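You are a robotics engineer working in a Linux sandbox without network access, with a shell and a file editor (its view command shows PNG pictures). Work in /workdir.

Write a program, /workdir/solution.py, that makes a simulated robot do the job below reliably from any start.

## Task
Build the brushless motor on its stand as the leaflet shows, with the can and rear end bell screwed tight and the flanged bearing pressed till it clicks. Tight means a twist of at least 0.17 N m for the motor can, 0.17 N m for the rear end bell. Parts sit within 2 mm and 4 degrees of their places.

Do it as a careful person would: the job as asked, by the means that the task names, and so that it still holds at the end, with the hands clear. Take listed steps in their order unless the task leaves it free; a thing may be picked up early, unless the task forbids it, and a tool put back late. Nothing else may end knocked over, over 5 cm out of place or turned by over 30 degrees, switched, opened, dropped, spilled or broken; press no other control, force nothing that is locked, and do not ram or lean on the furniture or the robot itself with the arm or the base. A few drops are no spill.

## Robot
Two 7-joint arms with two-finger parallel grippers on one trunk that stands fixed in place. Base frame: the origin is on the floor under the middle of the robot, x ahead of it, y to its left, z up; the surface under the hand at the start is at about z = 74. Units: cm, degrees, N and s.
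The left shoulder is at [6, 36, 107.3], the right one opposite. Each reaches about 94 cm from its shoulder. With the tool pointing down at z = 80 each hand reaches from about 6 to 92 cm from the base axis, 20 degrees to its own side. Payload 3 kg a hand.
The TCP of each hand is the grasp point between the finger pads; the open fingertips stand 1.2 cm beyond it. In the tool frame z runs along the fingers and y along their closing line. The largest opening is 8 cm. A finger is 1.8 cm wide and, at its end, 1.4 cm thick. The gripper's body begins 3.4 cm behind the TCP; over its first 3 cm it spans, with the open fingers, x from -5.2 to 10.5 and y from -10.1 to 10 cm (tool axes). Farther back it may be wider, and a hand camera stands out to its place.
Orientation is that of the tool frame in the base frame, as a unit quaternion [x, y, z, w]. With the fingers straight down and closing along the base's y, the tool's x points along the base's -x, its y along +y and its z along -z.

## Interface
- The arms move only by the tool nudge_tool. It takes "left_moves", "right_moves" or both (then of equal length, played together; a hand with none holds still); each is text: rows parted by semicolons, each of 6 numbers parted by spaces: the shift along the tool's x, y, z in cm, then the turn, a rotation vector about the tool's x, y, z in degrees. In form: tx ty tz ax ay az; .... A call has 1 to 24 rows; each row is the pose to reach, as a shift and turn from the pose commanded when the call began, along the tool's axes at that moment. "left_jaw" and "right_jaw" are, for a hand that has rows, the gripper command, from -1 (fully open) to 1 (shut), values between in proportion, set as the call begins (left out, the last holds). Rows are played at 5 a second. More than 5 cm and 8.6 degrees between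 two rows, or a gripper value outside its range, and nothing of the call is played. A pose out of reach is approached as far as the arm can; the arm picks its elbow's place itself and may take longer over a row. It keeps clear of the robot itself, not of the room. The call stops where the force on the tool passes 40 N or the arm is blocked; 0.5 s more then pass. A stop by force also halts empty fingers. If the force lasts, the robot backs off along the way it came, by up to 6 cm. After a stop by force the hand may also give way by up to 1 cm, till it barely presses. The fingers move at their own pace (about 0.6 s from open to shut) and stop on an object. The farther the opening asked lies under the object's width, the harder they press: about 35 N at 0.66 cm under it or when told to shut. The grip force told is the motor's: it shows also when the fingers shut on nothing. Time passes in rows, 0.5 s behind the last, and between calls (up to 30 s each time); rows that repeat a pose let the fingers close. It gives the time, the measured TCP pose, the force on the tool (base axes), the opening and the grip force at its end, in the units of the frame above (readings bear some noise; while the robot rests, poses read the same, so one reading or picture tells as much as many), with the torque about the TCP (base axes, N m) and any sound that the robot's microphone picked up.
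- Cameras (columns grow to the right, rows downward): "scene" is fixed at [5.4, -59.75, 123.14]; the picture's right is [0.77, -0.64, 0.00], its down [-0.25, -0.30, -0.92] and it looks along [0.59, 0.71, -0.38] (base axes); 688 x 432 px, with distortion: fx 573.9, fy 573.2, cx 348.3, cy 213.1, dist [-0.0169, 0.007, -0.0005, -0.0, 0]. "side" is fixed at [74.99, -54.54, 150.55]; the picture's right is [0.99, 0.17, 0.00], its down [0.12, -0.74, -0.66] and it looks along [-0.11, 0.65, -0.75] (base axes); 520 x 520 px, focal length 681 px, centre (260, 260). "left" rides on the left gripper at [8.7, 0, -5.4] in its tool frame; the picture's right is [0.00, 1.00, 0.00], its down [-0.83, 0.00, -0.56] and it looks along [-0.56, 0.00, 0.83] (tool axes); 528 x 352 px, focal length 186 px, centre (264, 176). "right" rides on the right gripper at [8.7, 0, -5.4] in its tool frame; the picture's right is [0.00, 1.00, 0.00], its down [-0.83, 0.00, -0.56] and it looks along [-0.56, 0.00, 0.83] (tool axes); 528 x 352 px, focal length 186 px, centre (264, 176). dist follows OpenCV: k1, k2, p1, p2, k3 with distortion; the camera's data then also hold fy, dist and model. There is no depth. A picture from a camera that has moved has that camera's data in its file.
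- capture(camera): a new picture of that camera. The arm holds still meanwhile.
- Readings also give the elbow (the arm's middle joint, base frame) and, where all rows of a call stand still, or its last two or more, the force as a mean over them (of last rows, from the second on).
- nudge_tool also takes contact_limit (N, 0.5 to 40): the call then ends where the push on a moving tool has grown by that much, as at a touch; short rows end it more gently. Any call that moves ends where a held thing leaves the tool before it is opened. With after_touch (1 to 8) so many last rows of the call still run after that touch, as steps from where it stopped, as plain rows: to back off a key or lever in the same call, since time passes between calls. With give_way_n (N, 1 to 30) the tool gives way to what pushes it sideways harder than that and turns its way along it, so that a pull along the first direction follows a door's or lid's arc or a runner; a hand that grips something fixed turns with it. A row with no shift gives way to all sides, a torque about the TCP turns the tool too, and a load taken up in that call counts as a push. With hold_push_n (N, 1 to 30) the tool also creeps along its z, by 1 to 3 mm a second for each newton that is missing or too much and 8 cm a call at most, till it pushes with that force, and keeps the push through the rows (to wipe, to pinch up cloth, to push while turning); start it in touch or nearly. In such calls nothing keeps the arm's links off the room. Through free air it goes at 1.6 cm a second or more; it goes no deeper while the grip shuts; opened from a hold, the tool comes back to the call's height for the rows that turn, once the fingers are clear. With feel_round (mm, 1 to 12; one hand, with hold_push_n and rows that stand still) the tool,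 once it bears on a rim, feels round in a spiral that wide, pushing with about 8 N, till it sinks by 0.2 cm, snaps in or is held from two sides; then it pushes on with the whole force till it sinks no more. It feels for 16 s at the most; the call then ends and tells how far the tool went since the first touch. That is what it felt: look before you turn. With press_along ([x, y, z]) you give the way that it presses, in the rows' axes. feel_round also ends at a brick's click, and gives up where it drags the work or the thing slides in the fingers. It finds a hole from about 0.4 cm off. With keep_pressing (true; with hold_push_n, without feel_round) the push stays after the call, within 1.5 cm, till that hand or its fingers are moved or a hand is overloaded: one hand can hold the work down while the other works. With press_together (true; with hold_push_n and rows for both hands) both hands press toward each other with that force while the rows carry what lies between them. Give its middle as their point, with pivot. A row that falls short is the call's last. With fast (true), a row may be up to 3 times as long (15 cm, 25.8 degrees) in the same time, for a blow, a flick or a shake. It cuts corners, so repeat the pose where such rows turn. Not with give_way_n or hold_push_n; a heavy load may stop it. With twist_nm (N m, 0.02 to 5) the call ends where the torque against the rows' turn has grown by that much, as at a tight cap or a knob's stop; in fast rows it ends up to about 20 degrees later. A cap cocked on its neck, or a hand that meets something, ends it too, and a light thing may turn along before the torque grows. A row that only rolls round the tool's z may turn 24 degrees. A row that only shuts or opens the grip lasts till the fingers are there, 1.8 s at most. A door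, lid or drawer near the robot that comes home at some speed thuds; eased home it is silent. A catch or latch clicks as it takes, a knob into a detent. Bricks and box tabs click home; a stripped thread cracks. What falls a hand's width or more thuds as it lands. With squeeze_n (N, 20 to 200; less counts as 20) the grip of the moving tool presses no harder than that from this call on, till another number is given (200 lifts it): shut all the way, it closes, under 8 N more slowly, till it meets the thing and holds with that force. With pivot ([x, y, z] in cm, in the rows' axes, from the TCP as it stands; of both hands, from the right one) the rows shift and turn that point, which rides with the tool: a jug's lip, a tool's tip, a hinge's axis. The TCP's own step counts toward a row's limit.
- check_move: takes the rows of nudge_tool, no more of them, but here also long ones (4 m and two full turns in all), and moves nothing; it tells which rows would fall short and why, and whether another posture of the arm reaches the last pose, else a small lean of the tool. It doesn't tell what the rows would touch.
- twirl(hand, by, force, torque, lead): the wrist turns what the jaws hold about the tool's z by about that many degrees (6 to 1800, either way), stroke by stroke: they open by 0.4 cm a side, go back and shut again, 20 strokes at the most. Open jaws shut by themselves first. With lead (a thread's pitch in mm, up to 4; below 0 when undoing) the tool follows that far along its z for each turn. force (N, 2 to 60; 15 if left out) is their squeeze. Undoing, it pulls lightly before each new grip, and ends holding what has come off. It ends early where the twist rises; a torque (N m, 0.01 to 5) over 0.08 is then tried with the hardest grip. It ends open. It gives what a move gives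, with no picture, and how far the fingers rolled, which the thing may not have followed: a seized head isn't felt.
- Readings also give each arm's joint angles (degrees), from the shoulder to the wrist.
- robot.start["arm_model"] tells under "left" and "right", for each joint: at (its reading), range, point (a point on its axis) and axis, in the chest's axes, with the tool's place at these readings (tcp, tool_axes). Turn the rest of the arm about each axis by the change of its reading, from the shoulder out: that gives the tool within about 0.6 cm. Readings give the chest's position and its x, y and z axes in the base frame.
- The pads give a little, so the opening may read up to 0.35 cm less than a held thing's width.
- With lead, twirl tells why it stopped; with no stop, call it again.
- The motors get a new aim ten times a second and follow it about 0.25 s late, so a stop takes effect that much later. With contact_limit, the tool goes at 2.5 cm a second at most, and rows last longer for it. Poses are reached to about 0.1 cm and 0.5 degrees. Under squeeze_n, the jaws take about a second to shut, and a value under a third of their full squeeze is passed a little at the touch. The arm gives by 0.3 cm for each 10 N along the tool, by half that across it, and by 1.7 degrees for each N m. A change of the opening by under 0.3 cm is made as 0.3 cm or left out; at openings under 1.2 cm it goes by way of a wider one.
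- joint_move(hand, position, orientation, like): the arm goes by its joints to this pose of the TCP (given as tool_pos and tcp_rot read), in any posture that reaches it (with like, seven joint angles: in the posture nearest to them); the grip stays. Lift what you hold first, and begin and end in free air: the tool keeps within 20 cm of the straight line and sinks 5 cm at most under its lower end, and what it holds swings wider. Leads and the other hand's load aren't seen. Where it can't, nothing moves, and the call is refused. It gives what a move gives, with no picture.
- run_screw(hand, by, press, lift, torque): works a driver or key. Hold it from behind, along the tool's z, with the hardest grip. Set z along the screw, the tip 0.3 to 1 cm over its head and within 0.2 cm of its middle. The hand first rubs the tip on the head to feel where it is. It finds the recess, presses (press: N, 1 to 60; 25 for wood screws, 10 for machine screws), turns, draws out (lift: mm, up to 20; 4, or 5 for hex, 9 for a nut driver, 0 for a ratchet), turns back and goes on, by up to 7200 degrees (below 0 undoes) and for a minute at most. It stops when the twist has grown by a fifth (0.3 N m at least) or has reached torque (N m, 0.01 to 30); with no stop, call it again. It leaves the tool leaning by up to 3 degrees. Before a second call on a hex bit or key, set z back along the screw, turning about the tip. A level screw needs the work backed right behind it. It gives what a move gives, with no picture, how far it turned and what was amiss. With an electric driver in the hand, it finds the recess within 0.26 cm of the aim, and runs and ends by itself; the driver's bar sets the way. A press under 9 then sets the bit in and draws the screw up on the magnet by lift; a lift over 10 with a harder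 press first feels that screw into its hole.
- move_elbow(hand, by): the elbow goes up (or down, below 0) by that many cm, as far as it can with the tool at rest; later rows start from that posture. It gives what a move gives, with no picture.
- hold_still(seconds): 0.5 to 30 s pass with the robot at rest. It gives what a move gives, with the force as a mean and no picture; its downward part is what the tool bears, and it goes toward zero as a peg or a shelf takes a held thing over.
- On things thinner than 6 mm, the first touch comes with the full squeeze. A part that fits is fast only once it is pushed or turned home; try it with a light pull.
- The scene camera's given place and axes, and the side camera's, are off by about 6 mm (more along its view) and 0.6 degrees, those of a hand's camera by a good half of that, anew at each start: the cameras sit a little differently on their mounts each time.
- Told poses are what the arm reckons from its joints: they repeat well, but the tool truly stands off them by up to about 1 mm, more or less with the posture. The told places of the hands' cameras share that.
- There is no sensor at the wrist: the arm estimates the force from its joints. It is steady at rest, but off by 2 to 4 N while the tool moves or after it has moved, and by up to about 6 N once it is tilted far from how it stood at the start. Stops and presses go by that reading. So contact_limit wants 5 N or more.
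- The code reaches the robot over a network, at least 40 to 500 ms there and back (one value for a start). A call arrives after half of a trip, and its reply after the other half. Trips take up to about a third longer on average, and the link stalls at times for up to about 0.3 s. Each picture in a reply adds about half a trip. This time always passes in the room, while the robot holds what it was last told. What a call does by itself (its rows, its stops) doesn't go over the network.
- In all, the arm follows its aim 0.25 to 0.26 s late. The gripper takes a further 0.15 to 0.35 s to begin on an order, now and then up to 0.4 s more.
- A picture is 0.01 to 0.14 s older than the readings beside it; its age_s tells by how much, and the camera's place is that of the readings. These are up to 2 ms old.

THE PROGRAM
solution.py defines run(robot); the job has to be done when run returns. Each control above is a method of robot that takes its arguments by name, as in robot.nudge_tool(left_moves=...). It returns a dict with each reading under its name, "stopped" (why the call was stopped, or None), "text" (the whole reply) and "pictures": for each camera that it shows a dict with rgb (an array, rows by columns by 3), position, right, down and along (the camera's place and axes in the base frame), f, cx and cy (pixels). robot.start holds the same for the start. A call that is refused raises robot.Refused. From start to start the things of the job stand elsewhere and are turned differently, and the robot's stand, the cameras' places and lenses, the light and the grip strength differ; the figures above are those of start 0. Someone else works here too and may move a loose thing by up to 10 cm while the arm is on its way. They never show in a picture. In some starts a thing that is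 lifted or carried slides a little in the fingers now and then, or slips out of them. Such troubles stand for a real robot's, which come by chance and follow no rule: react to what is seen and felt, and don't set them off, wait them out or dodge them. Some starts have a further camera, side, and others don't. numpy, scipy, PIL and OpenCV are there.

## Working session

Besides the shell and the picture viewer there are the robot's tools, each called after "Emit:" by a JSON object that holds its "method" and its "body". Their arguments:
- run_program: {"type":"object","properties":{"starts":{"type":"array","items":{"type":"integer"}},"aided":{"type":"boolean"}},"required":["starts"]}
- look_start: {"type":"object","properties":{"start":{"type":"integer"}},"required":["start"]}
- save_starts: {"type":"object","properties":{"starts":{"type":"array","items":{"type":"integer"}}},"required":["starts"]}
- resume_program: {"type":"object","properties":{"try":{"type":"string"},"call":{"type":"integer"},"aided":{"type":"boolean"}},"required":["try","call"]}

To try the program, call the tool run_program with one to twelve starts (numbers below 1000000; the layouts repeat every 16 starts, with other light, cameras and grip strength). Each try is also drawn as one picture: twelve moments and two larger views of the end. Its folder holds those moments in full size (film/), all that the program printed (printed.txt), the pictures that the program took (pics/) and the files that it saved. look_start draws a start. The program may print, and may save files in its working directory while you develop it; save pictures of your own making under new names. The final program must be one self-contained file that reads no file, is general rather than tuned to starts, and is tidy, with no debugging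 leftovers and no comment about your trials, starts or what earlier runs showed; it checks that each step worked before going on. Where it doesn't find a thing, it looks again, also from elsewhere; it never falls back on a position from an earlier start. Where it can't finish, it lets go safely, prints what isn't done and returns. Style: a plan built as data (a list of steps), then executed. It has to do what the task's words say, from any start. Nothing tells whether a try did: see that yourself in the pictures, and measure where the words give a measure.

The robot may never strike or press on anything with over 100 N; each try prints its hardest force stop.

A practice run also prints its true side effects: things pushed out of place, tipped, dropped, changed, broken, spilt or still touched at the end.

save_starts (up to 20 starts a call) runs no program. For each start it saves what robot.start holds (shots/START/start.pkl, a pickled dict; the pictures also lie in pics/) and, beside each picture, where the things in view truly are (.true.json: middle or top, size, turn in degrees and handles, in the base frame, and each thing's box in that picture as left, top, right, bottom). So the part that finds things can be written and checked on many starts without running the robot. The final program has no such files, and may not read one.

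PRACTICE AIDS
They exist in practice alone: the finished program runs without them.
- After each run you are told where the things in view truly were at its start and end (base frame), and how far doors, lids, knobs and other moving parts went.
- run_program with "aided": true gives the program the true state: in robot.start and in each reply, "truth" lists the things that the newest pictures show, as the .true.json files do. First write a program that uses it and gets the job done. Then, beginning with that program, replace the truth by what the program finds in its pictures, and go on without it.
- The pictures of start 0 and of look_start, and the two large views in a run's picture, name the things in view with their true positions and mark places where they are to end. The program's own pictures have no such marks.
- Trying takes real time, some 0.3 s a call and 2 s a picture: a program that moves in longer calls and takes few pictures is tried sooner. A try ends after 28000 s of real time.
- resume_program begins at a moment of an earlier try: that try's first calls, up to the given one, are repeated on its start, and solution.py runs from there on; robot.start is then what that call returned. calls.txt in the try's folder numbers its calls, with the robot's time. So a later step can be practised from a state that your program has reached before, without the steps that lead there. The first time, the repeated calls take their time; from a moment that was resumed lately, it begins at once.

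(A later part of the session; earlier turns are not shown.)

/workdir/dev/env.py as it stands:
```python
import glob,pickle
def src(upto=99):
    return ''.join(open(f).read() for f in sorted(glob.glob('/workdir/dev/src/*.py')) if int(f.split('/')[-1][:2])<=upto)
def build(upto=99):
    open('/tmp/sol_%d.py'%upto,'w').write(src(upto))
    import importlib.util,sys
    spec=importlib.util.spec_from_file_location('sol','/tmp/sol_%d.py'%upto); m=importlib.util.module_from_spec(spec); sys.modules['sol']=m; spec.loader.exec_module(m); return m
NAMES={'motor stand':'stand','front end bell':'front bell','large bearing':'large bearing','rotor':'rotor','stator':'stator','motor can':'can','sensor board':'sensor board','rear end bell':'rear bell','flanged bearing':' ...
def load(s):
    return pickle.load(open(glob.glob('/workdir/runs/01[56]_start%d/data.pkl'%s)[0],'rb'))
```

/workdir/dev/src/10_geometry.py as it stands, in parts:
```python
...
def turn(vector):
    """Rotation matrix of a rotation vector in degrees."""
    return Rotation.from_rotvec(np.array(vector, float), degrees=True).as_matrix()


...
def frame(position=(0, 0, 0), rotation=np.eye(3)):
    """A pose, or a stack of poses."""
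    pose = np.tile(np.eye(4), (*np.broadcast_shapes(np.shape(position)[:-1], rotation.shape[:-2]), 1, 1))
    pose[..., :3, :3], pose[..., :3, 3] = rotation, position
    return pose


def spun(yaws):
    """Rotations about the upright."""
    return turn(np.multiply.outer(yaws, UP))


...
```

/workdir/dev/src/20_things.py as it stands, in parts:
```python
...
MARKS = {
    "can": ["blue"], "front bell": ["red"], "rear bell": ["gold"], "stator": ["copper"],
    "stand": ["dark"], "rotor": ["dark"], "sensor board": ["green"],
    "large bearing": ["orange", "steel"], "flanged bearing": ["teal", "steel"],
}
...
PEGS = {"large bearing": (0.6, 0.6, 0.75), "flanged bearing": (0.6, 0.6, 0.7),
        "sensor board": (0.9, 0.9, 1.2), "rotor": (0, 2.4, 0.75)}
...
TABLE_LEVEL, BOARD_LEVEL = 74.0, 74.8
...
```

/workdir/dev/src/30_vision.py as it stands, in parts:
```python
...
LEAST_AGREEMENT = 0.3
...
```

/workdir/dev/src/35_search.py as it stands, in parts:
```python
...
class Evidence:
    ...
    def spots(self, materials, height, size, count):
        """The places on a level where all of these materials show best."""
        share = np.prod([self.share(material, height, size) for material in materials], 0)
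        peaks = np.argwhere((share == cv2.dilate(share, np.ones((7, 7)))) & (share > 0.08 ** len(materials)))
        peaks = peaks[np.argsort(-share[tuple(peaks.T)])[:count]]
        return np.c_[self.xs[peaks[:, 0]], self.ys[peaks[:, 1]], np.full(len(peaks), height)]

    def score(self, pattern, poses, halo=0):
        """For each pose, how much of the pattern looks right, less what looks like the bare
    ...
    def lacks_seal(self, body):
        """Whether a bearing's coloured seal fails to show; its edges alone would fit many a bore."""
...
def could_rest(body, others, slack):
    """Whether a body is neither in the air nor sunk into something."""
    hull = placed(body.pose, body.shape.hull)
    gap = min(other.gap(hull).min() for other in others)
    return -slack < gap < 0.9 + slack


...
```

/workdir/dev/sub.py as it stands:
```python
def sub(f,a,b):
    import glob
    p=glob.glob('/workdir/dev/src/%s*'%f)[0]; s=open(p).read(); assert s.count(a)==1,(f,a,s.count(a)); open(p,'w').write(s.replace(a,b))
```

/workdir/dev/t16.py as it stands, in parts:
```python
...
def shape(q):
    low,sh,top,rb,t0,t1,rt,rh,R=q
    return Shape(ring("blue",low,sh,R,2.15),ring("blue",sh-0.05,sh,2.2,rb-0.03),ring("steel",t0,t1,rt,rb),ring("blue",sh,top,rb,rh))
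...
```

```bash
cd /workdir/dev; cat src/50_plan.py
```

```text
# ---------------------------------------------------------------- choosing moves

HOVER, CEILING = 6.0, 97
STROKE = 192


@dataclass
class Move:
    """A way to take a thing to a goal.  The grasp is the tool's pose in the thing's frame,
    once that has been given a turn that leaves the thing looking the same."""
    cost: float
    arm: Arm = None
    symmetry: np.ndarray = None
    grasp: np.ndarray = None
    width: float = 0
    goal: np.ndarray = None
    to_seat: bool = False
    origin: np.ndarray = None
    troubled: bool = False

    def __bool__(self):
        return self.arm is not None

    @property
    def opening(self):
        return opening_for(self.width)

    def undone(self):
        """The move that takes the thing back to where it was picked up."""
        return replace(self, goal=self.origin, to_seat=False)


NO_MOVE = Move(np.inf)


def clearance(tools, opening, obstacles, load=None):
    """How far the hand, and the points of its load, stay from the obstacles at each tool pose.
    The table and the board count as farther, since the fingertips have to go near them,
    and the leaflet as nearer, since its place is less sure."""
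    hand, least = hand_shape(round(opening, 1)), np.full(len(tools), 2.0)
    if not len(tools):
        return least
    to_tool = inverse(tools)

    def gaps(shape, points):
        return shape.gap(points.reshape(-1, 3)).reshape(len(points), -1).min(1)

    for body in obstacles:
        to_body = inverse(body.pose) @ tools
        if body.shape.extent > 10:
            least = np.minimum(least, gaps(body.shape, placed(to_body, hand.hull)) + (-0.3 if body.name == "leaflet" else 0.2))
        else:
            near = np.flatnonzero(gaps(hand, placed(to_tool, body.centre[None])) < body.shape.extent + least)
            if len(near):
                least[near] = np.minimum(least[near], gaps(hand, placed(to_tool[near] @ body.pose, body.shape.hull)))
        if load is not None:
            least = np.minimum(least, gaps(body.shape, placed(to_body, load)))
    return least


def rate(arm, tools, opening, obstacles):
    """The cost of coming to each tool pose along the fingers: higher where
    something went wrong before, and infinite where it cannot be done."""
    lean = angle_between(tools[:, :3, 2], -UP)
    cost = np.where(lean < 63, 0.5 * (lean / 45) ** 2 + 1.5 * arm.misgivings(tools), np.inf)
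    for back in (0, HOVER):
        open_to = np.flatnonzero(cost < np.inf)
        if len(open_to):
            cost[open_to] += 0.5 * arm.joints.strain(drawn_back(tools[open_to], back), obstacles)
    for back in (0, 0.4 * HOVER, HOVER):
        open_to = np.flatnonzero(cost < np.inf)
        room = clearance(drawn_back(tools[open_to], back), opening, obstacles)
        cost[open_to] += np.where(room > 0.25, 0.4 * np.maximum(1.5 - room, 0) ** 2, np.inf)
    return cost


def route(arm, goal, opening, obstacles):
    """A clear way to a pose.  The best is one that goes up, across and down; failing that,
    the shortest one through places over its two ends and over the arm's haven."""
    start, load = arm.pose, placed(arm.hold, arm.load.shape.hull) if arm.load else None
    wanted = min(1.2, clearance(np.array([start, goal]), opening, obstacles, load).min() - 0.15)

    def is_clear(first, second):
        """A leg may begin where the arm is cramped, but not lead there."""
        poses = np.r_[[first], arm.line(first, second, 1.0)]
        if clearance(poses, opening, obstacles, load).min() < wanted:
            return False
        easy = arm.joints.strain(poses[::-2], obstacles) < np.inf
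        return easy[0] and (easy[1:] <= easy[:-1]).all()

    def through(stops):
        return np.concatenate([arm.line(*leg) for leg in itertools.pairwise(stops) if not np.allclose(*leg)] + [goal[None]])

    def at_height(pose, height):
        return shifted(pose, max(height - pose[2, 3], 0) * UP)

    for height in np.arange(min(max(start[2, 3], goal[2, 3]), CEILING), CEILING + 1, 3):
        stops = [start, at_height(start, height), at_height(goal, height), goal]
        if all(is_clear(*leg) for leg in itertools.pairwise(stops)):
            return through(stops)

    havens = [frame((*arm.haven, 0), pose[:3, :3]) for pose in (start, goal, tool_pose(UP))]
    uprights = [tool_pose(pose[:3, 3], attitude(pose)[1]) for pose in (start, goal)]
    stops = np.array([start, goal] + [at_height(pose, height) for pose in (start, goal, *havens, *uprights)
                                      for height in np.linspace(CEILING - 12, CEILING, 4) if height > pose[2, 3] + 1])
    lengths = np.array([[len(arm.line(first, second)) + 2.0 for second in stops] for first in stops])
    barred = (clearance(stops, opening, obstacles, load) < wanted) | (arm.joints.strain(stops, obstacles) == np.inf)
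    lengths[2:][barred[2:]] = np.inf
    passable = functools.cache(lambda first, second: is_clear(stops[first], stops[second]))
    while True:
        distances, sources = dijkstra(lengths, indices=0, return_predecessors=True)
        if distances[1] == np.inf:
            arm.aim = goal
            raise Trouble(f"the {arm.name} arm has no clear way")
        path = [1]
        while path[0]:
            path.insert(0, sources[path[0]])
        blocked = [leg for leg in itertools.pairwise(path) if not passable(*leg)]
        if not blocked:
            return through(stops[path])
        lengths[tuple(np.transpose(blocked))] = np.inf


def end_grasps(name, pitches, upside_down=False):
    """Ways to take a part by its upper end, with the fingertips at one level: (cost, grasp)."""
    tips = frame((PARTS[name].grip - FINGERTIP) * UP)
    if upside_down:
        tips = frame(min(SHAPES[name].top - 0.15, 0.4) * UP, turn(180 * X))
    return [(abs(pitch) / 30 + 4 * back, tips @ frame(back * UP, turn(pitch * Y) @ DOWN)
             @ frame((0.55 * np.sign(pitch), 0, -FINGERTIP - 0.3 * np.tan(np.radians(abs(pitch))))))
            for pitch in {*pitches, *np.negative(pitches)} for back in (0, 0.12, 0.24)]


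def side_grasps(name, pitches, heights=None):
    """Ways to take a long part by its waist, or at other heights along its axis."""
    waist = PARTS[name].waist
    return [(back + 0.1 * abs(height - waist), drawn_back(frame(height * UP, turn(pitch * Y) @ DOWN), back))
            for pitch in {*pitches, *np.negative(pitches)} for back in (0, 0.55, 0.8) for height in heights or [waist]]


def length_grasps(name):
    """Ways to take a lying tube from end to end, by the upper part of its wall."""
    return [(0, frame(0.82 * SHAPES[name].radius * X, turn(90 * Y) @ DOWN @ spun(roll))) for roll in (-90, 90)]


def symmetries(body):
    """Turns about a thing's axis from which it can be held; among them those that keep the fingers level."""
    angles = np.arange(0, 360, 180) if body.name == "stand" else heading(body.pose[2, :3]) + np.arange(0, 360, 6)
    ends = [0, 180] if body.name in REVERSIBLE else [0]
    return np.concatenate([frame(rotation=spun(angles) @ turn(end * X)) for end in ends])


def best_move(arms, scene, name, ways, goals, goal_costs, width=None):
    """The cheapest move that picks a thing up in one of these ways and brings it to one of
    the goals.  Unless it is keyed, it may arrive turned any way about its axis."""
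    body, width, keyed = scene.things[name], width or PARTS[name].width, name in KEYED
    turns, picks = symmetries(body), []
    tools = np.concatenate([body.pose @ turns @ grasp for _, grasp in ways])
    askew = np.degrees(np.arcsin(np.abs(tools[:, 2, 1]).clip(0, 1)))
    for arm in arms:
        costs = rate(arm, tools, opening_for(width), scene.bodies()) + (askew / 30) ** 2 + 0.3 * (not arm.at_work)
        picks += [(cost + ways[number // len(turns)][0], arm, number) for number, cost in enumerate(costs)]
    best, rated = NO_MOVE, {}
    for cost, arm, number in sorted(picks, key=lambda pick: pick[0]):
        if cost + goal_costs.min() >= best.cost:
            break
        way, spin = divmod(number, len(turns))
        symmetry, grasp = (frame(), turns[spin] @ ways[way][1]) if keyed else (turns[spin], ways[way][1])
        key, places = (arm, number if keyed else way), goals @ grasp
        if key not in rated:
            rated[key] = goal_costs + rate(arm, places, opening_for(width), scene.bodies(name))
        totals = cost + rated[key] + 0.002 * np.abs(arm.joints.yaw(places) - arm.joints.yaw(tools[number]))
        if totals.min() < best.cost:
            best = Move(totals.min(), arm, symmetry, grasp, width, goals[totals.argmin()])
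    return best


def over_middle(arm, position):
    """The tool pose at a place with the wrist in the middle of its range."""
    return tool_pose(position, arm.joints.bearing(frame(position)) + arm.joints.middle_yaw)


def stroke_start(arm, position):
    """The tool pose from which the wrist has a whole stroke ahead."""
    return over_middle(arm, position) @ frame(rotation=spun(-STROKE / 2))


def screwing_cost(arm, scene, stand):
    """The cost for an arm of working over a stand at this place."""
    starts = [stroke_start(arm, stand + height * UP) for height in (PARTS["can"].seat + PARTS["can"].grip, 11)]
    tools = np.concatenate([start @ frame(rotation=spun(np.linspace(0, STROKE, 9))) for start in starts])
    return rate(arm, tools, PARTS["can"].opening, [body for body in scene.bodies() if body.shape.extent > 10]).max()


def workers(arms, scene):
    """The arms that can work over the motor, the better one first."""
    costs = {arm: screwing_cost(arm, scene, scene.things["stand"].centre) - 0.3 * arm.at_work for arm in arms}
    return sorted((arm for arm in arms if costs[arm] < np.inf), key=costs.get)


def seat_move(arms, scene, name):
    """How to bring a part straight from where it is to just over its place in the motor."""
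    stand = scene.things["stand"]
    yaws = heading(stand.pose[:3, 0]) + np.arange(0, 360, 180 if name in KEYED else 10)
    goals = frame(stand.centre + (PARTS[name].seat + 0.5) * UP, spun(yaws))
    for pitches in ((0,), (15, 30)):
        ways = end_grasps(name, pitches) + (side_grasps(name, (45, 60)) if name == "rotor" else [])
        move = best_move(arms, scene, name, ways, goals, np.zeros(len(goals)))
        if move:
            break
    return replace(move, to_seat=True)


def free_spots(scene, name, count=12):
    """Places on the board with room for a thing and a hand, and how crowded or far off each is."""
    spots = placed(scene.board.pose, grid(np.linspace(-10, 10, 6), np.linspace(-17, 17, 9), [0]))
    radius = SHAPES[name].radius
    room = np.min([body.gap(spots + 0.5 * UP) for body in scene.bodies(name) if body not in (scene.table, scene.board)], 0)
    costs = (0.08 * np.maximum(radius + 6 - room, 0) ** 2 + 0.01 * np.linalg.norm(spots - scene.things[name].centre, axis=1)
             + 0.01 * np.maximum(16 - np.linalg.norm(spots - scene.things["stand"].centre, axis=1), 0) ** 2)
    best = [number for number in np.argsort(costs) if room[number] > SHAPES[name].extent + 0.5][:count]
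    return spots[best], costs[best]


def spot_goals(scene, name, rotation, height, takers, grasps):
    """Poses for a part on the free places, by place and yaw, and the cost of taking it from each."""
    spots, costs = free_spots(scene, name)
    goals = frame(spots[:, None] + height * UP, spun(np.arange(0, 360, 20)) @ rotation)
    ahead = [rate(arm, goals.reshape(-1, 4, 4) @ grasp, PARTS[name].opening, scene.bodies(name))
             for arm in takers for grasp in grasps]
    if not np.isfinite(ahead).any():
        raise Trouble(f"there is no good place for the {name}")
    return goals, costs[:, None] + np.min(ahead, 0).reshape(goals.shape[:2])


def standing_goals(arms, scene, name):
    """Upright poses on places from which a part can be put in, and their costs."""
    grasps = [grasp for _, grasp in end_grasps(name, (0,))[::2]]
    goals, costs = spot_goals(scene, name, np.eye(3), -SHAPES[name].bottom, workers(arms, scene), grasps)
    return goals.reshape(-1, 4, 4), np.repeat(costs.min(1), costs.shape[1]) - 1


def spot_move(arms, scene, name):
    """How to stand a part upright on a better place; failing that, how to lay it
    where it can be taken aslant and stood up next.  The rotor cannot stand by itself."""
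    shape, part, moves = SHAPES[name], PARTS[name], [NO_MOVE]
    if name != "rotor":
        ways = end_grasps(name, (0, 15, 30, 45)) + (side_grasps(name, (45, 60)) if name in LONG else [])
        moves.append(best_move(arms, scene, name, ways, *standing_goals(arms, scene, name)))
    if moves[-1].cost > 3 and name in LONG:
        pitch, back = (60, 0.55) if name == "rotor" else (45, 0)
        slants = [drawn_back(frame(part.waist * UP, turn(pitch * Y) @ DOWN @ spun(roll)), back) for roll in (0, 180)]
        goals, costs = spot_goals(scene, name, turn(-90 * Y), shape.radius, arms, slants)
        goals, costs = np.r_[goals, goals @ frame(rotation=spun(180))].reshape(-1, 4, 4), np.tile(costs.ravel(), 2)
        for width, heights in LONG[name].items():
            moves.append(best_move(arms, scene, name, side_grasps(name, range(45, 136, 15), heights), goals, costs, width))
        if 2 * shape.top < WIDEST:
            moves.append(best_move(arms, scene, name, length_grasps(name), goals, costs + 0.5, 2 * shape.top))
    return min(moves, key=lambda move: move.cost)


def lift_move(arms, scene, name):
    """How to lift a flat part that lies upside down."""
    goals = scene.things[name].pose @ frame(rotation=spun(np.arange(0, 360, 180 if name in KEYED else 10)))
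    ways = end_grasps(name, (0, 15, 30, 45), upside_down=True)
    return best_move(arms, scene, name, ways, goals, np.zeros(len(goals)), 2 * SHAPES[name].radius)


def topple_move(arms, scene, name):
    """How to put a flat part that stands on its rim down aslant, so that it comes to lie."""
    radius, (goals, costs) = SHAPES[name].radius, standing_goals(arms, scene, name)
    best, tilts = np.argsort(costs, kind="stable")[:72:2], [tilt * axis for tilt in (-40, -20, 20, 40) for axis in (X, Y)]
    goals = np.concatenate([shifted(goals[best] @ frame(rotation=turn(tilt)), (0.3 + radius * np.radians(abs(tilt.sum()))) * UP)
                            for tilt in tilts])
    return best_move(arms, scene, name, side_grasps(name, (60, 75, 90)), goals, np.tile(costs[best], len(tilts)), 2 * radius)


def landing_move(arm, arms, scene, name, grasp):
    """Where an arm is to set down a part that it is handed."""
    goals, costs = standing_goals(arms, scene, name)
    costs = costs + rate(arm, drawn_back(goals @ grasp, 0.6), PARTS[name].opening, scene.bodies(name))
    if costs.min() == np.inf:
        raise Trouble(f"the {arm.name} arm has no place for the {name}")
    goal = goals[costs.argmin()]
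    return Move(0, arm, frame(), grasp, 2 * SHAPES[name].radius, goal, origin=goal)


def stand_move(arms, scene):
    """How to shift the stand by as little as lets an arm work over it."""
    stand = scene.things["stand"]
    shifts = np.concatenate([distance * spun(np.arange(0, 360, 30))[:, :, 0] for distance in (3, 4.4, 8)])
    goals = shifted(stand.pose, shifts)
    others = [body for body in scene.bodies("stand") if body not in (scene.table, scene.board)]
    costs = np.array([min(screwing_cost(arm, scene, goal[:3, 3]) for arm in arms)
                      if min(body.gap(placed(goal, stand.shape.hull)).min() for body in others) > 0.7
                      and scene.board.gap(goal[None, :3, 3] * (1, 1, 0) + (BOARD_LEVEL - 1.5) * UP)[0] < -1.4
                      else np.inf for goal in goals])
    costs += 3 * (np.linalg.norm(shifts, axis=1) > 5)
    return best_move(arms, scene, "stand", end_grasps("stand", (0, 15, 30)), goals, costs)
```

```bash
cd /workdir/dev; cat src/60_job.py; cat debug.py; cat mk.py; cat sub.py
```

```text
# ---------------------------------------------------------------- the job

# Places to look from, round by round: ahead of the board's middle, to the arm's side of it, and yaw.
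STATIONS = (((-4, 11, 0), (3, 14, -90), (3, 7, 70)),
            ((5, 8, -165), (4, 26, 20), (-10, 20, -60)),
            ((8, 4, 0), (-12, 6, 60), (0, 32, -100)))
STATION_HEIGHT = 92
SLACK = 0.28
LEAD, TIGHT, HARDEST_PRESS = 0.1, 0.35, 34


class Job:
    """The skills that the plan is made of.  Each raises Trouble unless it has worked."""

    def __init__(self, robot):
        self.arms = [Arm(robot, "left"), Arm(robot, "right")]
        self.scene, self.searches = Scene(), 0

    # Getting about

    def go(self, arm, goal, opening):
        way = route(arm, goal, arm.width if arm.load else max(opening, arm.width), self.scene.obstacles())
        arm.follow(way, None if arm.load else opening)

    def park(self, *but):
        for arm in self.arms:
            if arm not in but and arm.at_work:
                self.go(arm, arm.rest, WIDEST)
                arm.unwind()

    def travel(self, arm, goal, opening=WIDEST):
        self.park(arm)
        self.go(arm, goal, opening)

    def worker(self):
        for arm in workers(self.arms, self.scene):
            return arm
        raise Trouble("no arm can work over the stand")

    # Looking

    def survey(self):
        scene = self.scene
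        for arm in self.arms:
            arm.follow(arm.line(arm.pose, arm.rest), WIDEST)
        views = []
        for place in ((50, 15, 104), (44, 26, 104), (56, 6, 102)):
            for arm in self.arms:
                self.travel(arm, tool_pose(np.multiply(place, (1, arm.side, 1)), lean=20 * Y))
                views.append(arm.look())
                views[-1].balance_on_fingers()
            scene.board = find_board(views)
            if scene.board:
                break
        else:
            raise Trouble("the parts board is not in sight")
        views += self.look_round(STATIONS[0])
        scene.map_out(views)
        scene.seek(views)
        scene.calibrate(views)
        for stations in STATIONS[1:]:
            if scene.lost:
                views = self.search(stations, views)

    def look_round(self, stations):
        views = []
        for arm in sorted(self.arms, key=lambda arm: not arm.at_work):
            for ahead, aside, yaw in stations:
                place = self.scene.board.centre[:2] + (ahead, aside * arm.side)
                tools = tool_pose(np.linspace((*place, STATION_HEIGHT), (*arm.haven, STATION_HEIGHT), 8), yaw * arm.side)
                costs = rate(arm, tools, WIDEST, self.scene.obstacles()) + 0.5 * np.arange(len(tools))
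                if costs.min() < np.inf:
                    self.travel(arm, tools[costs.argmin()])
                    views.append(arm.look())
        return views

    def search(self, stations, earlier):
        """Look from these stations, each time turned a little otherwise."""
        views = self.look_round(np.add(stations, (0, 0, 25 * (self.searches % 4))))
        self.searches += 1
        self.scene.check(views)
        self.scene.seek(earlier + views)
        return earlier + views

    def locate(self, *names):
        """Look for whatever is lost, and for these things from ever more places."""
        views = []
        for stations in STATIONS:
            if self.scene.lost & set(names if views else MARKS):
                views = self.search(stations, views)
        for name in self.scene.lost & set(names):
            raise Trouble(f"the {name} is nowhere in sight")

    def sight(self, arm, name, views=()):
        """Take a close look at a loose thing or at the motor; gives the views of it so far."""
        scene, views, expected = self.scene, [*views, arm.look()], self.scene.things[name].pose
        scene.check(views[-1:], name)
        if not (scene.sight_motor(views) if name in scene.built else scene.sight(views, name)):
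            scene.lose(name)
            raise Trouble(f"the {name} is not where it was")
        if np.linalg.norm(twist_between(expected, scene.things[name].pose)[3:]) > 25:
            raise Trouble(f"the {name} lies otherwise than it seemed to")
        return views

    # Handling

    def approach(self, arm, name, grasp, opening):
        """Bring the open fingers round a thing, looking on the way."""
        body, views = self.scene.things[name], []
        self.travel(arm, drawn_back(body.pose @ grasp, HOVER), opening)
        for back in (HOVER / 2, 0):
            views = self.sight(arm, name, views)
            if arm.feel(drawn_back(body.pose @ grasp, back), limit=8, pace=0.5):
                raise Trouble(f"the fingers met something on the way to the {name}")
        self.sight(arm, name, views)
        arm.settle(body.pose @ grasp)

    def grip(self, arm, name, move):
        arm.shut(PARTS[name].squeeze)
        if not min(move.width, PARTS[name].width) - 0.6 < arm.width < move.width + 0.3:
            arm.open(move.opening)
            raise Trouble(f"the fingers did not close on the {name}")

    def pick(self, name, move):
        arm, body, part = move.arm, self.scene.things[name], PARTS[name]
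        body.pose = body.pose @ move.symmetry
        self.approach(arm, name, move.grasp, move.opening)
        if part.dip and body.axis[2] > 0:
            arm.feel(shifted(arm.pose, -part.dip * UP))
        self.grip(arm, name, move)
        if name == "flanged bearing" and body.axis[2] > 0 and arm.width < part.width - 0.25:
            arm.open(move.opening)
            body.pose = body.pose @ frame(rotation=turn(180 * X))
            raise Trouble(f"the fingers feel no flange, so the {name} lies upside down")
        arm.take(body, replace(move, origin=body.pose))
        self.scene.held.add(name)
        arm.move(shifted(arm.pose, (2 + PEGS.get(name, (0, 0))[1]) * UP), 1)

    def sight_load(self, arm, view):
        """See how the load sits in the fingers, where it may have slid; whether that could be made out."""
        load, others, axes, found = view.load, self.scene.bodies(), arm.pose[:3, :3], []
        for along, across in grid([0, -0.6, 0.6, -1.2, 1.2], [0, 0.5, 1, 1.5, 2]):
            load.pose = shifted(arm.load.pose, axes @ (along, 0, across))
            fit([view], [([load], [0.15, 0.03, 0.15, 0.5, 3, 0.5])], others, axes, (6, 4, 2, 1.5))
            found.append((agreement([view], load, others)[0] - 0.1 * bool(found), load.pose))
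            if found[-1][0] > 0.7:
                break
        pose = best_of(found, 0.6 * LEAST_AGREEMENT)
        if pose is not None:
            arm.load.pose, arm.hold = pose, inverse(arm.pose) @ pose
        return pose is not None

    def let_go(self, arm):
        self.scene.held.remove(arm.load.name)
        arm.open(arm.errand.opening)
        arm.move(drawn_back(arm.pose, HOVER), 1.5)

    def set_down(self, arm):
        body, goal = arm.load, arm.errand.goal
        peg = PEGS.get(body.name, (0, 0))[1]
        self.travel(arm, shifted(goal, (2.5 + peg) * UP) @ inverse(arm.hold))
        leeway = 1.0 if self.sight_load(arm, arm.look()) else 2.5
        arm.settle(shifted(goal, (leeway + peg) * UP) @ inverse(arm.hold))
        if not arm.feel(shifted(goal, -0.6 * UP) @ inverse(arm.hold)) or body.centre[2] > goal[2, 3] + leeway:
            raise Trouble(f"the {body.name} did not come to rest on the board")
        self.let_go(arm)
        self.sight(arm, body.name)

    def turn_over(self, name):
        """Pass a flat part that lies upside down from one hand to the other, which then has it the right way up."""
        move, body = lift_move(self.arms, self.scene, name), self.scene.things[name]
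        if not move:
            raise Trouble(f"there is no way to lift the {name}")
        giver, taker = sorted(self.arms, key=lambda arm: arm is not move.arm)
        self.pick(name, move)
        giver.errand = giver.errand.undone()
        self.travel(giver, giver.meeting_pose(0))
        self.sight_load(giver, giver.look())
        crosswise = taker.meeting_pose(90)[:3, :3]
        tool = frame(body.centre + 0.7 * body.axis, turn(swing(crosswise[:, 2], -body.axis)) @ crosswise)
        errand = landing_move(taker, self.arms, self.scene, name, inverse(body.pose) @ tool)
        self.go(taker, drawn_back(tool, HOVER), errand.opening)
        if taker.feel(tool, limit=8, pace=0.5):
            raise Trouble(f"the fingers met something on the way to the {name}")
        self.grip(taker, name, errand)
        giver.open(giver.errand.opening)
        taker.take(body, errand)
        giver.move(drawn_back(giver.pose, HOVER), 1.5)

    # Building

    def make_room(self):
        """See to it that an arm can work over the stand."""
        self.locate("stand")
        stand = self.scene.things["stand"]
        if min(screwing_cost(arm, self.scene, stand.centre) for arm in self.arms) > 1:
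            move = stand_move(self.arms, self.scene)
            if move:
                self.pick("stand", move)
                self.set_down(move.arm)
        self.worker()

    def fetch(self, name):
        """Get a part into a hand that can put it in, by way of a better place if need be."""
        for dearest in (3.5, *[FAR] * 5):
            for arm in self.arms:
                if arm.load and arm.errand.to_seat:
                    return arm
                if arm.load:
                    self.set_down(arm)
            self.locate(name)
            level = self.scene.things[name].axis[2]
            if name in FLAT and level < -0.5:
                self.turn_over(name)
                continue
            move = seat_move(self.arms, self.scene, name)
            if move.cost > dearest:
                detour = topple_move if abs(level) < 0.5 and name not in LONG else spot_move
                move = detour(self.arms, self.scene, name) or move
            if not move:
                break
            self.pick(name, move)
        raise Trouble(f"there is no way to take the {name}")

    def put_in(self, name):
        self.locate("stand", name)
        if name in self.scene.held or not self.scene.in_seat(name):
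            arm = self.fetch(name)
            self.insert(arm)
        else:
            arm = self.worker()
            self.travel(arm, over_middle(arm, self.scene.things[name].centre + (PARTS[name].grip + HOVER) * UP))
        if not self.scene.sight_seated([arm.look()], name):
            raise Trouble(f"the {name} does not sit right")

    def insert(self, arm):
        scene, body = self.scene, arm.load
        name, part = body.name, PARTS[body.name]

        def over_seat(height):
            return shifted(scene.seat(name, arm.errand.goal), height * UP) @ inverse(arm.hold)

        def left_to_go():
            return body.centre[2] - scene.seat(name, body.pose)[2, 3]

        clear = max(member.crown for member in scene.motor) + 1 - body.shape.bottom - scene.seat(name, body.pose)[2, 3]
        slack = SLACK + 0.7 * part.dip
        for feel_round in (0, 3, 5):
            self.travel(arm, over_seat(clear + 3))
            views = []
            for height in (clear, part.entry + 0.3):
                views = self.sight(arm, "stand", views)
                if not self.sight_load(arm, views[-1]):
                    arm.errand = arm.errand.undone()
                    raise Trouble(f"the {name} has shifted in the fingers")
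                arm.feel(over_seat(height), pace=0.5)
            arm.settle(over_seat(left_to_go()))
            arm.feel(over_seat(-0.4))
            if left_to_go() > slack and feel_round:
                arm.feel_round(feel_round)
                arm.feel(shifted(arm.pose, -(left_to_go() + 0.4) * UP))
            if left_to_go() < slack:
                break
            arm.move(shifted(arm.pose, (clear - left_to_go()) * UP), 1)
        else:
            arm.errand = arm.errand.undone()
            raise Trouble(f"the {name} does not go in")
        self.let_go(arm)

    def screw(self, name):
        self.locate("stand")
        arm, body, part = self.worker(), self.scene.things[name], PARTS[name]
        grasp = inverse(body.pose) @ stroke_start(arm, body.centre + part.grip * UP)
        self.approach(arm, name, grasp, part.opening)
        for _ in range(14):
            arm.shut(60)
            if abs(arm.width - part.width) > 0.4:
                raise Trouble(f"the fingers did not close on the {name}")
            tight = arm.twist(STROKE, 2 * LEAD * STROKE / 360, TIGHT)
            arm.open(part.opening)
            if tight:
                break
            self.scene.sink(name, LEAD * STROKE / 360)
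            arm.move(body.pose @ grasp)
            self.sight(arm, name)
            arm.settle(body.pose @ grasp)
        else:
            raise Trouble(f"the {name} does not come tight")
        self.scene.sink(name)
        arm.move(drawn_back(arm.pose, HOVER))

    def press(self, name):
        self.locate("stand")
        arm, body = self.worker(), self.scene.things[name]
        touch = inverse(body.pose) @ over_middle(arm, body.centre + (body.shape.top + FINGERTIP) * UP)
        self.travel(arm, drawn_back(body.pose @ touch, 2))
        self.sight(arm, name)
        arm.shut(20)
        arm.settle(drawn_back(body.pose @ touch, 0.6))
        arm.heard, free = "", arm.force[2]
        arm.feel(drawn_back(body.pose @ touch, -0.6))
        for _ in range(18):
            if arm.clicked or abs(arm.force[2] - free) > HARDEST_PRESS:
                break
            arm.play(drawn_back(arm.pose, -0.15)[None])
        clicked = arm.clicked
        arm.move(drawn_back(arm.pose, HOVER))
        if not clicked:
            raise Trouble(f"the {name} has not clicked")
        self.scene.sink(name)

    def recover(self):
        """Get clear of the work.  What is still in the fingers gets one more go, and is then put back."""
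        for arm in sorted(self.arms, key=lambda arm: bool(arm.load)):
            arm.mishaps.append(arm.aim)
            if arm.load and not arm.holding:
                arm.load.pose = shifted(arm.load.pose, (BOARD_LEVEL - arm.load.foot) * UP)
                self.scene.held.remove(arm.load.name)
                self.scene.lose(arm.load.name)
                arm.load = None
            elif arm.load:
                arm.errand = arm.errand.undone() if arm.errand.troubled else replace(arm.errand, troubled=True)
            rise = HOVER if arm.pose[2, 2] > -0.3 and not arm.load else min(HOVER, CEILING - arm.pose[2, 3])
            if rise > 0.5:
                if not arm.load:
                    arm.open(min(arm.width + 1.2, WIDEST))
                arm.move(shifted(arm.pose, rise * UP) if arm.load else drawn_back(arm.pose, rise), 1.5)

    def give_up(self):
        for arm in self.arms:
            if arm.load:
                arm.errand = arm.errand.undone()
                self.set_down(arm)
        self.park()


PLAN = [
    ("find the parts", Job.survey),
    ("get at the stand", Job.make_room),
    ("set the front end bell in the stand", Job.put_in, "front bell"),
    ("put in the large bearing", Job.put_in, "large bearing"),
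    ("put in the rotor", Job.put_in, "rotor"),
    ("lower the stator over it", Job.put_in, "stator"),
    ("put on the motor can", Job.put_in, "can"),
    ("screw the motor can tight", Job.screw, "can"),
    ("lay the sensor board on", Job.put_in, "sensor board"),
    ("put on the rear end bell", Job.put_in, "rear bell"),
    ("screw the rear end bell tight", Job.screw, "rear bell"),
    ("put in the flanged bearing", Job.put_in, "flanged bearing"),
    ("press the flanged bearing till it clicks", Job.press, "flanged bearing"),
    ("take the hands away", Job.park),
]
ATTEMPTS = 8


def attempt(robot, action, *arguments):
    """Whether an action went through without trouble."""
    try:
        action(*arguments)
    except (Trouble, robot.Refused) as trouble:
        print(f"Trouble: {trouble}")
        return False
    return True


def run(robot):
    job = Job(robot)
    for number, (_, skill, *arguments) in enumerate(PLAN):
        for _ in range(ATTEMPTS):
            if attempt(robot, skill, job, *arguments):
                break
            attempt(robot, job.recover)
        else:
            attempt(robot, job.give_up)
            print("Not done: " + "; ".join(step[0] for step in PLAN[number:]))
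            return
    print("The motor is built.")


# ================= dev only
import pickle, time, traceback
np.set_printoptions(precision=2, suppress=True, linewidth=200)
_f = open('log.txt', 'w')
NAMES={'motor stand':'stand','front end bell':'front bell','large bearing':'large bearing','rotor':'rotor','stator':'stator','motor can':'can','sensor board':'sensor board','rear end bell':'rear bell','flanged bearing':'flanged bearing'}
class D: n=0; truth={}; t=0; job=None; views=[]
def LOG(*a): _f.write('%d ' % D.n + ' '.join(str(x) for x in a) + '\n'); _f.flush()
_print = print
def print(*a): LOG('PRINT', *a); _print('[%d]' % D.n, *a)
KNOWN=('time:','left_','right_','chest ','left joints allow','right joints allow')
class Proxy:
    def __init__(s, r): s.r=r; s.start=r.start; s.Refused=r.Refused
    def __getattr__(s, m):
        def call(**kw):
            D.n += 1
            rep = getattr(s.r, m)(**kw)
            for t in rep.get('truth', []):
                if t['name'] in NAMES:
                    n=NAMES[t['name']]; D.truth[n] = t
            if m == 'joint_move': LOG('  . joint_move', rep[kw['hand']+'_tool_pos'], [round(x) for x in rep[kw['hand']+'_joint angles']], rep['stopped'])
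            elif m != 'capture':
                h = 'left' if 'left_moves' in kw else 'right'
                ex = ' | '.join(l for l in rep['text'].split('\n') if not l.startswith(KNOWN)).replace("the commanded pose now lies on the row's line, as far along as the tool got",'').replace('the force on the tool changed by as much as was asked','TOUCH')
                LOG('  .', h[0], 'rows', kw[h+'_moves'].count(';')+1, {k: (round(v,2) if isinstance(v,float) else v) for k, v in kw.items() if 'moves' not in k and k!='press_along'}, rep[h+'_tool_pos'], 'f', rep[h+'_ft_force'], 'mz', rep[h+'_moment'][2], 'w', rep[h+'_gripper_width'], 't', rep['time'], 'J', [round(x) for x in rep[h+'_joint angles']], ex[:200])
            return rep
        return call
def err(name):
    b = D.job.scene.things.get(name); t = D.truth.get(name)
    if b is None: return name + ' unknown'
    s = '%s est %s tilt %.1f' % (name, b.centre, angle_between(b.axis, UP))
    if t: s += ' ERR %s true tilt %s' % (b.centre - t['centre'], t.get('tilt'))
    return s
def dump(tag):
    j = D.job; sc = j.scene
    st = dict(things={n: b.pose for n, b in sc.things.items()}, built=sc.built, lost=sc.lost, board=sc.board and sc.board.pose, leaflet=sc.leaflet and sc.leaflet.pose, sides=sc.table_sides,
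              pegs=[(p.pose, p.shape.high[0], p.shape.radius) for p in sc.pegs], cams=[(a.camera.error, a.camera.gain) for a in j.arms], arms=[(a.reading, a.width, a.offsets) for a in j.arms], truth=dict(D.truth),
              start={k: v for k, v in j.arms[0].robot.start.items() if k != 'pictures'})
    pickle.dump(st, open('state_%s.pkl' % tag, 'wb'))
def wrap(cls, name, after=None, before=None):
    fn = getattr(cls, name)
    def w(*a, **k):
        if before: before(*a, **k)
        r = fn(*a, **k)
        if after: after(r, *a, **k)
        return r
    setattr(cls, name, w); return w
def shares(views, bodies): return ['%.2f/%.0f' % agreement(views, b, D.job.scene.bodies()) for b in bodies]
def _look(v, arm):
    cv2.imwrite('v%03d.jpg' % D.n, v.rgb[:, :, ::-1], [1, 97]); D.view = v
    pickle.dump(dict(told=v.told, f=v.focal, middle=v.middle, width=arm.width, arm=arm.name, error=arm.camera.error, gain=arm.camera.gain, truth=dict(D.truth), things={n: b.pose for n, b in D.job.scene.things.items()}), open('v%03d.pkl' % D.n, 'wb'))
wrap(Arm, 'look', _look)
wrap(Job, '__init__', lambda r, j, robot: setattr(D, 'job', j))
wrap(Scene, 'sight', lambda r, sc, v, n: LOG('sight', r, err(n), shares(v[-1:], [sc.things[n]])))
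wrap(Scene, 'sight_motor', lambda r, sc, v: LOG('motor', r, err(sc.built[-1]), shares(v[-1:], sc.motor)))
wrap(Scene, 'sight_seated', lambda r, sc, v, n: LOG('SEATED', r, err(n), shares(v, [sc.things[n]]), D.truth.get(n, {}).get('centre')))
wrap(Scene, 'lose', lambda r, sc, n: LOG('LOST', n))
wrap(Scene, 'seek', lambda r, sc, v: LOG('seek: lost', sc.lost))
wrap(Job, 'sight_load', lambda r, j, a, v: LOG('load', err(a.load.name), 'hold', a.hold[:3, 3], setattr(v.load, 'pose', a.load.pose) or shares([v], [v.load])))
wrap(Job, 'pick', None, lambda j, n, m: LOG('PICK', n, m.arm.name, 'pitch %.0f' % angle_between(m.grasp[:3, 2], -UP), 'lean %.0f' % angle_between((j.scene.things[n].pose @ m.symmetry @ m.grasp)[:3, 2], -UP), 'to', m.goal[:3, 3], m.to_seat))
_attempt = attempt
def attempt(robot, action, *a):
    LOG('=====', action.__name__, *a[1:], 'cpu %.0f' % time.process_time())
    ok = _attempt(robot, action, *a)
    if action.__name__ == 'survey':
        for n in MARKS: LOG('   ', err(n))
    if not ok or action.__name__ == 'survey': dump('%03d' % D.n)
    return ok
_run = run
def run(robot):
    try: _run(Proxy(robot))
    except Exception:
        LOG(traceback.format_exc()); dump('crash'); raise

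DROP = 0
_follow = Arm.follow
D.dropped = set()
def follow(arm, poses, opening=None):
    if DROP and arm.load and arm.load.name not in D.dropped and arm.load.name != 'stand' and len(poses) > 5:
        if not hasattr(D, 'rng'): D.rng = np.random.default_rng(int(arm.robot.start['pictures']['left']['rgb'].sum()))
        D.dropped.add(arm.load.name)
        if D.rng.random() < DROP:
            k = D.rng.integers(0, len(poses) - 2); name = arm.load.name
            if k: arm.play(poses[:k])
            load, arm.load = arm.load, None
            arm.play(poses[k:k + 3], 1 - 2 * min(arm.width + 0.5, 8) / WIDEST); arm.play(arm.pose[None], 1)
            arm.load = load; load.pose = arm.pose @ arm.hold; arm.heard += 'left the tool'
            LOG('INJECTED', name, load.centre); raise Trouble(f"the {name} slipped out of the fingers (injected)")
    _follow(arm, poses, opening)
Arm.follow = follow
import sys; sys.path.insert(0,'/workdir/dev')
from env import src
s=src()
if 'final' not in sys.argv:
    s+=open('/workdir/dev/debug.py').read()
    if len(sys.argv)>1: s=s.replace('DROP = 0\n','DROP = %s\n'%sys.argv[1])
compile(s,'solution.py','exec'); open('/workdir/solution.py','w').write(s); print(len(s.splitlines()),'lines')
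def sub(f,a,b):
    import glob
    p=glob.glob('/workdir/dev/src/%s*'%f)[0]; s=open(p).read(); assert s.count(a)==1,(f,a,s.count(a)); open(p,'w').write(s.replace(a,b))
```

```bash
cd /workdir/dev; cat > p.py <<'EOF'
from sub import sub
sub('35','''    if name not in ("stand", "sensor board"):
        ways.append((spun(np.arange(0, 360, 20)) @ turn(90 * Y), shape.radius - 0.3))
''','''    if name not in ("stand", "sensor board"):
        ways.append((spun(np.arange(0, 360, 20)) @ turn(90 * Y), shape.radius - 0.3))
    if name in BEARINGS:
        ways.append((spun([0]), PEGS[name][0] - shape.bottom))
''')
sub('35','''        for spot in evidence.spots(MARKS[name], BOARD_LEVEL + height, 0.6 * shape.radius, 7):
            poses = frame(spot, rotations)
            guesses.append(poses[evidence.score(pattern, poses, halo).argmax()])
''','''        tried = []
        for spot in evidence.spots(MARKS[name], BOARD_LEVEL + height, 0.6 * shape.radius, 30):
            poses = frame(spot, rotations)
            scores = evidence.score(pattern, poses, halo)
            tried.append((scores.max(), poses[scores.argmax()]))
        guesses += [pose for _, pose in sorted(tried, key=lambda pair: -pair[0])[:7]]
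''')
sub('35','''            if share > LEAST_AGREEMENT and length > 15 and could_rest(body, others, 0.5) and not evidence.lacks_seal(body):
''','''            least = LEAST_AGREEMENT * (0.5 if name in BEARINGS and score > 0.33 else 1)
            if share > least and length > 15 and could_rest(body, others, 0.5) and not evidence.lacks_seal(body):
''')
sub('35','''(share - LEAST_AGREEMENT) ** 3, body))''','''(share - least) ** 3, body))''')
sub('35','''        if "bearing" not in body.name:''','''        if body.name not in BEARINGS:''')
sub('20','''KEYED = (''','''BEARINGS = ("large bearing", "flanged bearing")
KEYED = (''')
EOF
python p.py; nproc; cat all9.sh; (python t24.py 034 > /tmp/a.txt 2>&1 &  python t24.py 028 029 031 > /tmp/b.txt 2>&1; wait); cat /tmp/a.txt /tmp/b.txt
```

```text
2
export OMP_NUM_THREADS=1 OPENBLAS_NUM_THREADS=1; (python t9.py $1 0 1 2 3 4 5 6 7 > /tmp/o1 2>&1 & sleep 1; python t9.py $1 8 9 10 11 12 13 14 15 > /tmp/o2 2>&1; wait); cat /tmp/o1 /tmp/o2
034_start0 37 6 front bell err [-0.08 -0.11  0.03] tilt 0 true tilt 0 5s
034_start0 108 6 large bearing err [ 0.02 -0.15  0.04] tilt 0 true tilt 0 2s
034_start0 160 6 rotor err [-0.04 -0.06 -0.03] tilt 89 true tilt 90 2s
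034_start0 230 6 stator err [-0.02 -0.1   0.04] tilt 0 true tilt 0 1s
034_start0 281 6 can err [-0.1  -0.07  0.82] tilt 0 true tilt 180 2s
034_start0 540 6 flanged bearing err [-0.08 -0.1   0.04] tilt 0 true tilt 0 4s
034_start1 39 6 front bell err [-0.12 -0.06  0.1 ] tilt 0 true tilt 0 11s
034_start1 97 6 large bearing NOT FOUND true tilt 90 1s
034_start2 34 6 front bell err [ 0.08 -0.1  -0.08] tilt 0 true tilt 0 5s
034_start2 86 6 large bearing err [ 0.    0.08 -0.01] tilt 0 true tilt 0 2s
034_start2 136 6 rotor err [-0.05 -0.11 -0.08] tilt 90 true tilt 90 2s
034_start2 210 6 can err [ 0.14 -0.01 -0.13] tilt 93 true tilt 90 2s
034_start2 509 6 flanged bearing err [-0.12  0.02  0.02] tilt 0 true tilt 0 4s
034_start3 53 6 large bearing err [ 0.06  0.16 -0.11] tilt 20 true tilt 22 2s
034_start3 365 6 flanged bearing err [-0.   -0.03  0.02] tilt 0 true tilt 0 4s
034_start4 113 6 can err [ 0.17  0.11 -0.11] tilt 91 true tilt 90 2s
034_start4 269 6 sensor board err [ 0.02 -0.06  0.01] tilt 23 true tilt 22 1s
034_start4 325 6 rear bell err [-0.03 -0.01 -0.01] tilt 0 true tilt 0 2s
034_start4 422 6 flanged bearing err [-0.06 -0.03  0.02] tilt 0 true tilt 0 4s
034_start5 35 6 front bell err [-0.09 -0.06  0.02] tilt 180 true tilt 180 5s
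034_start5 110 6 large bearing err [-0.03 -0.07  0.03] tilt 0 true tilt 0 2s
034_start5 199 6 can err [ 0.06 -0.09  0.04] tilt 90 true tilt 90 2s
028_start13 200 6 sensor board err [ 0.13  0.02 -0.45] tilt 180 true tilt 0 2s
028_start15 36 6 front bell err [ 0.08 -0.06 -0.  ] tilt 0 true tilt 0 6s
029_start17 72 6 rotor err [0.12 0.04 0.02] tilt 0 true tilt 0 3s
029_start23 127 6 rotor err [ 0.18 -0.03  0.02] tilt 0 true tilt 0 2s
029_start23 341 6 rear bell err [ 0.08 -0.09  0.02] tilt 0 true tilt 0 3s
031_start27 34 6 front bell err [0.01 0.01 0.02] tilt 0 true tilt 0 4s
```

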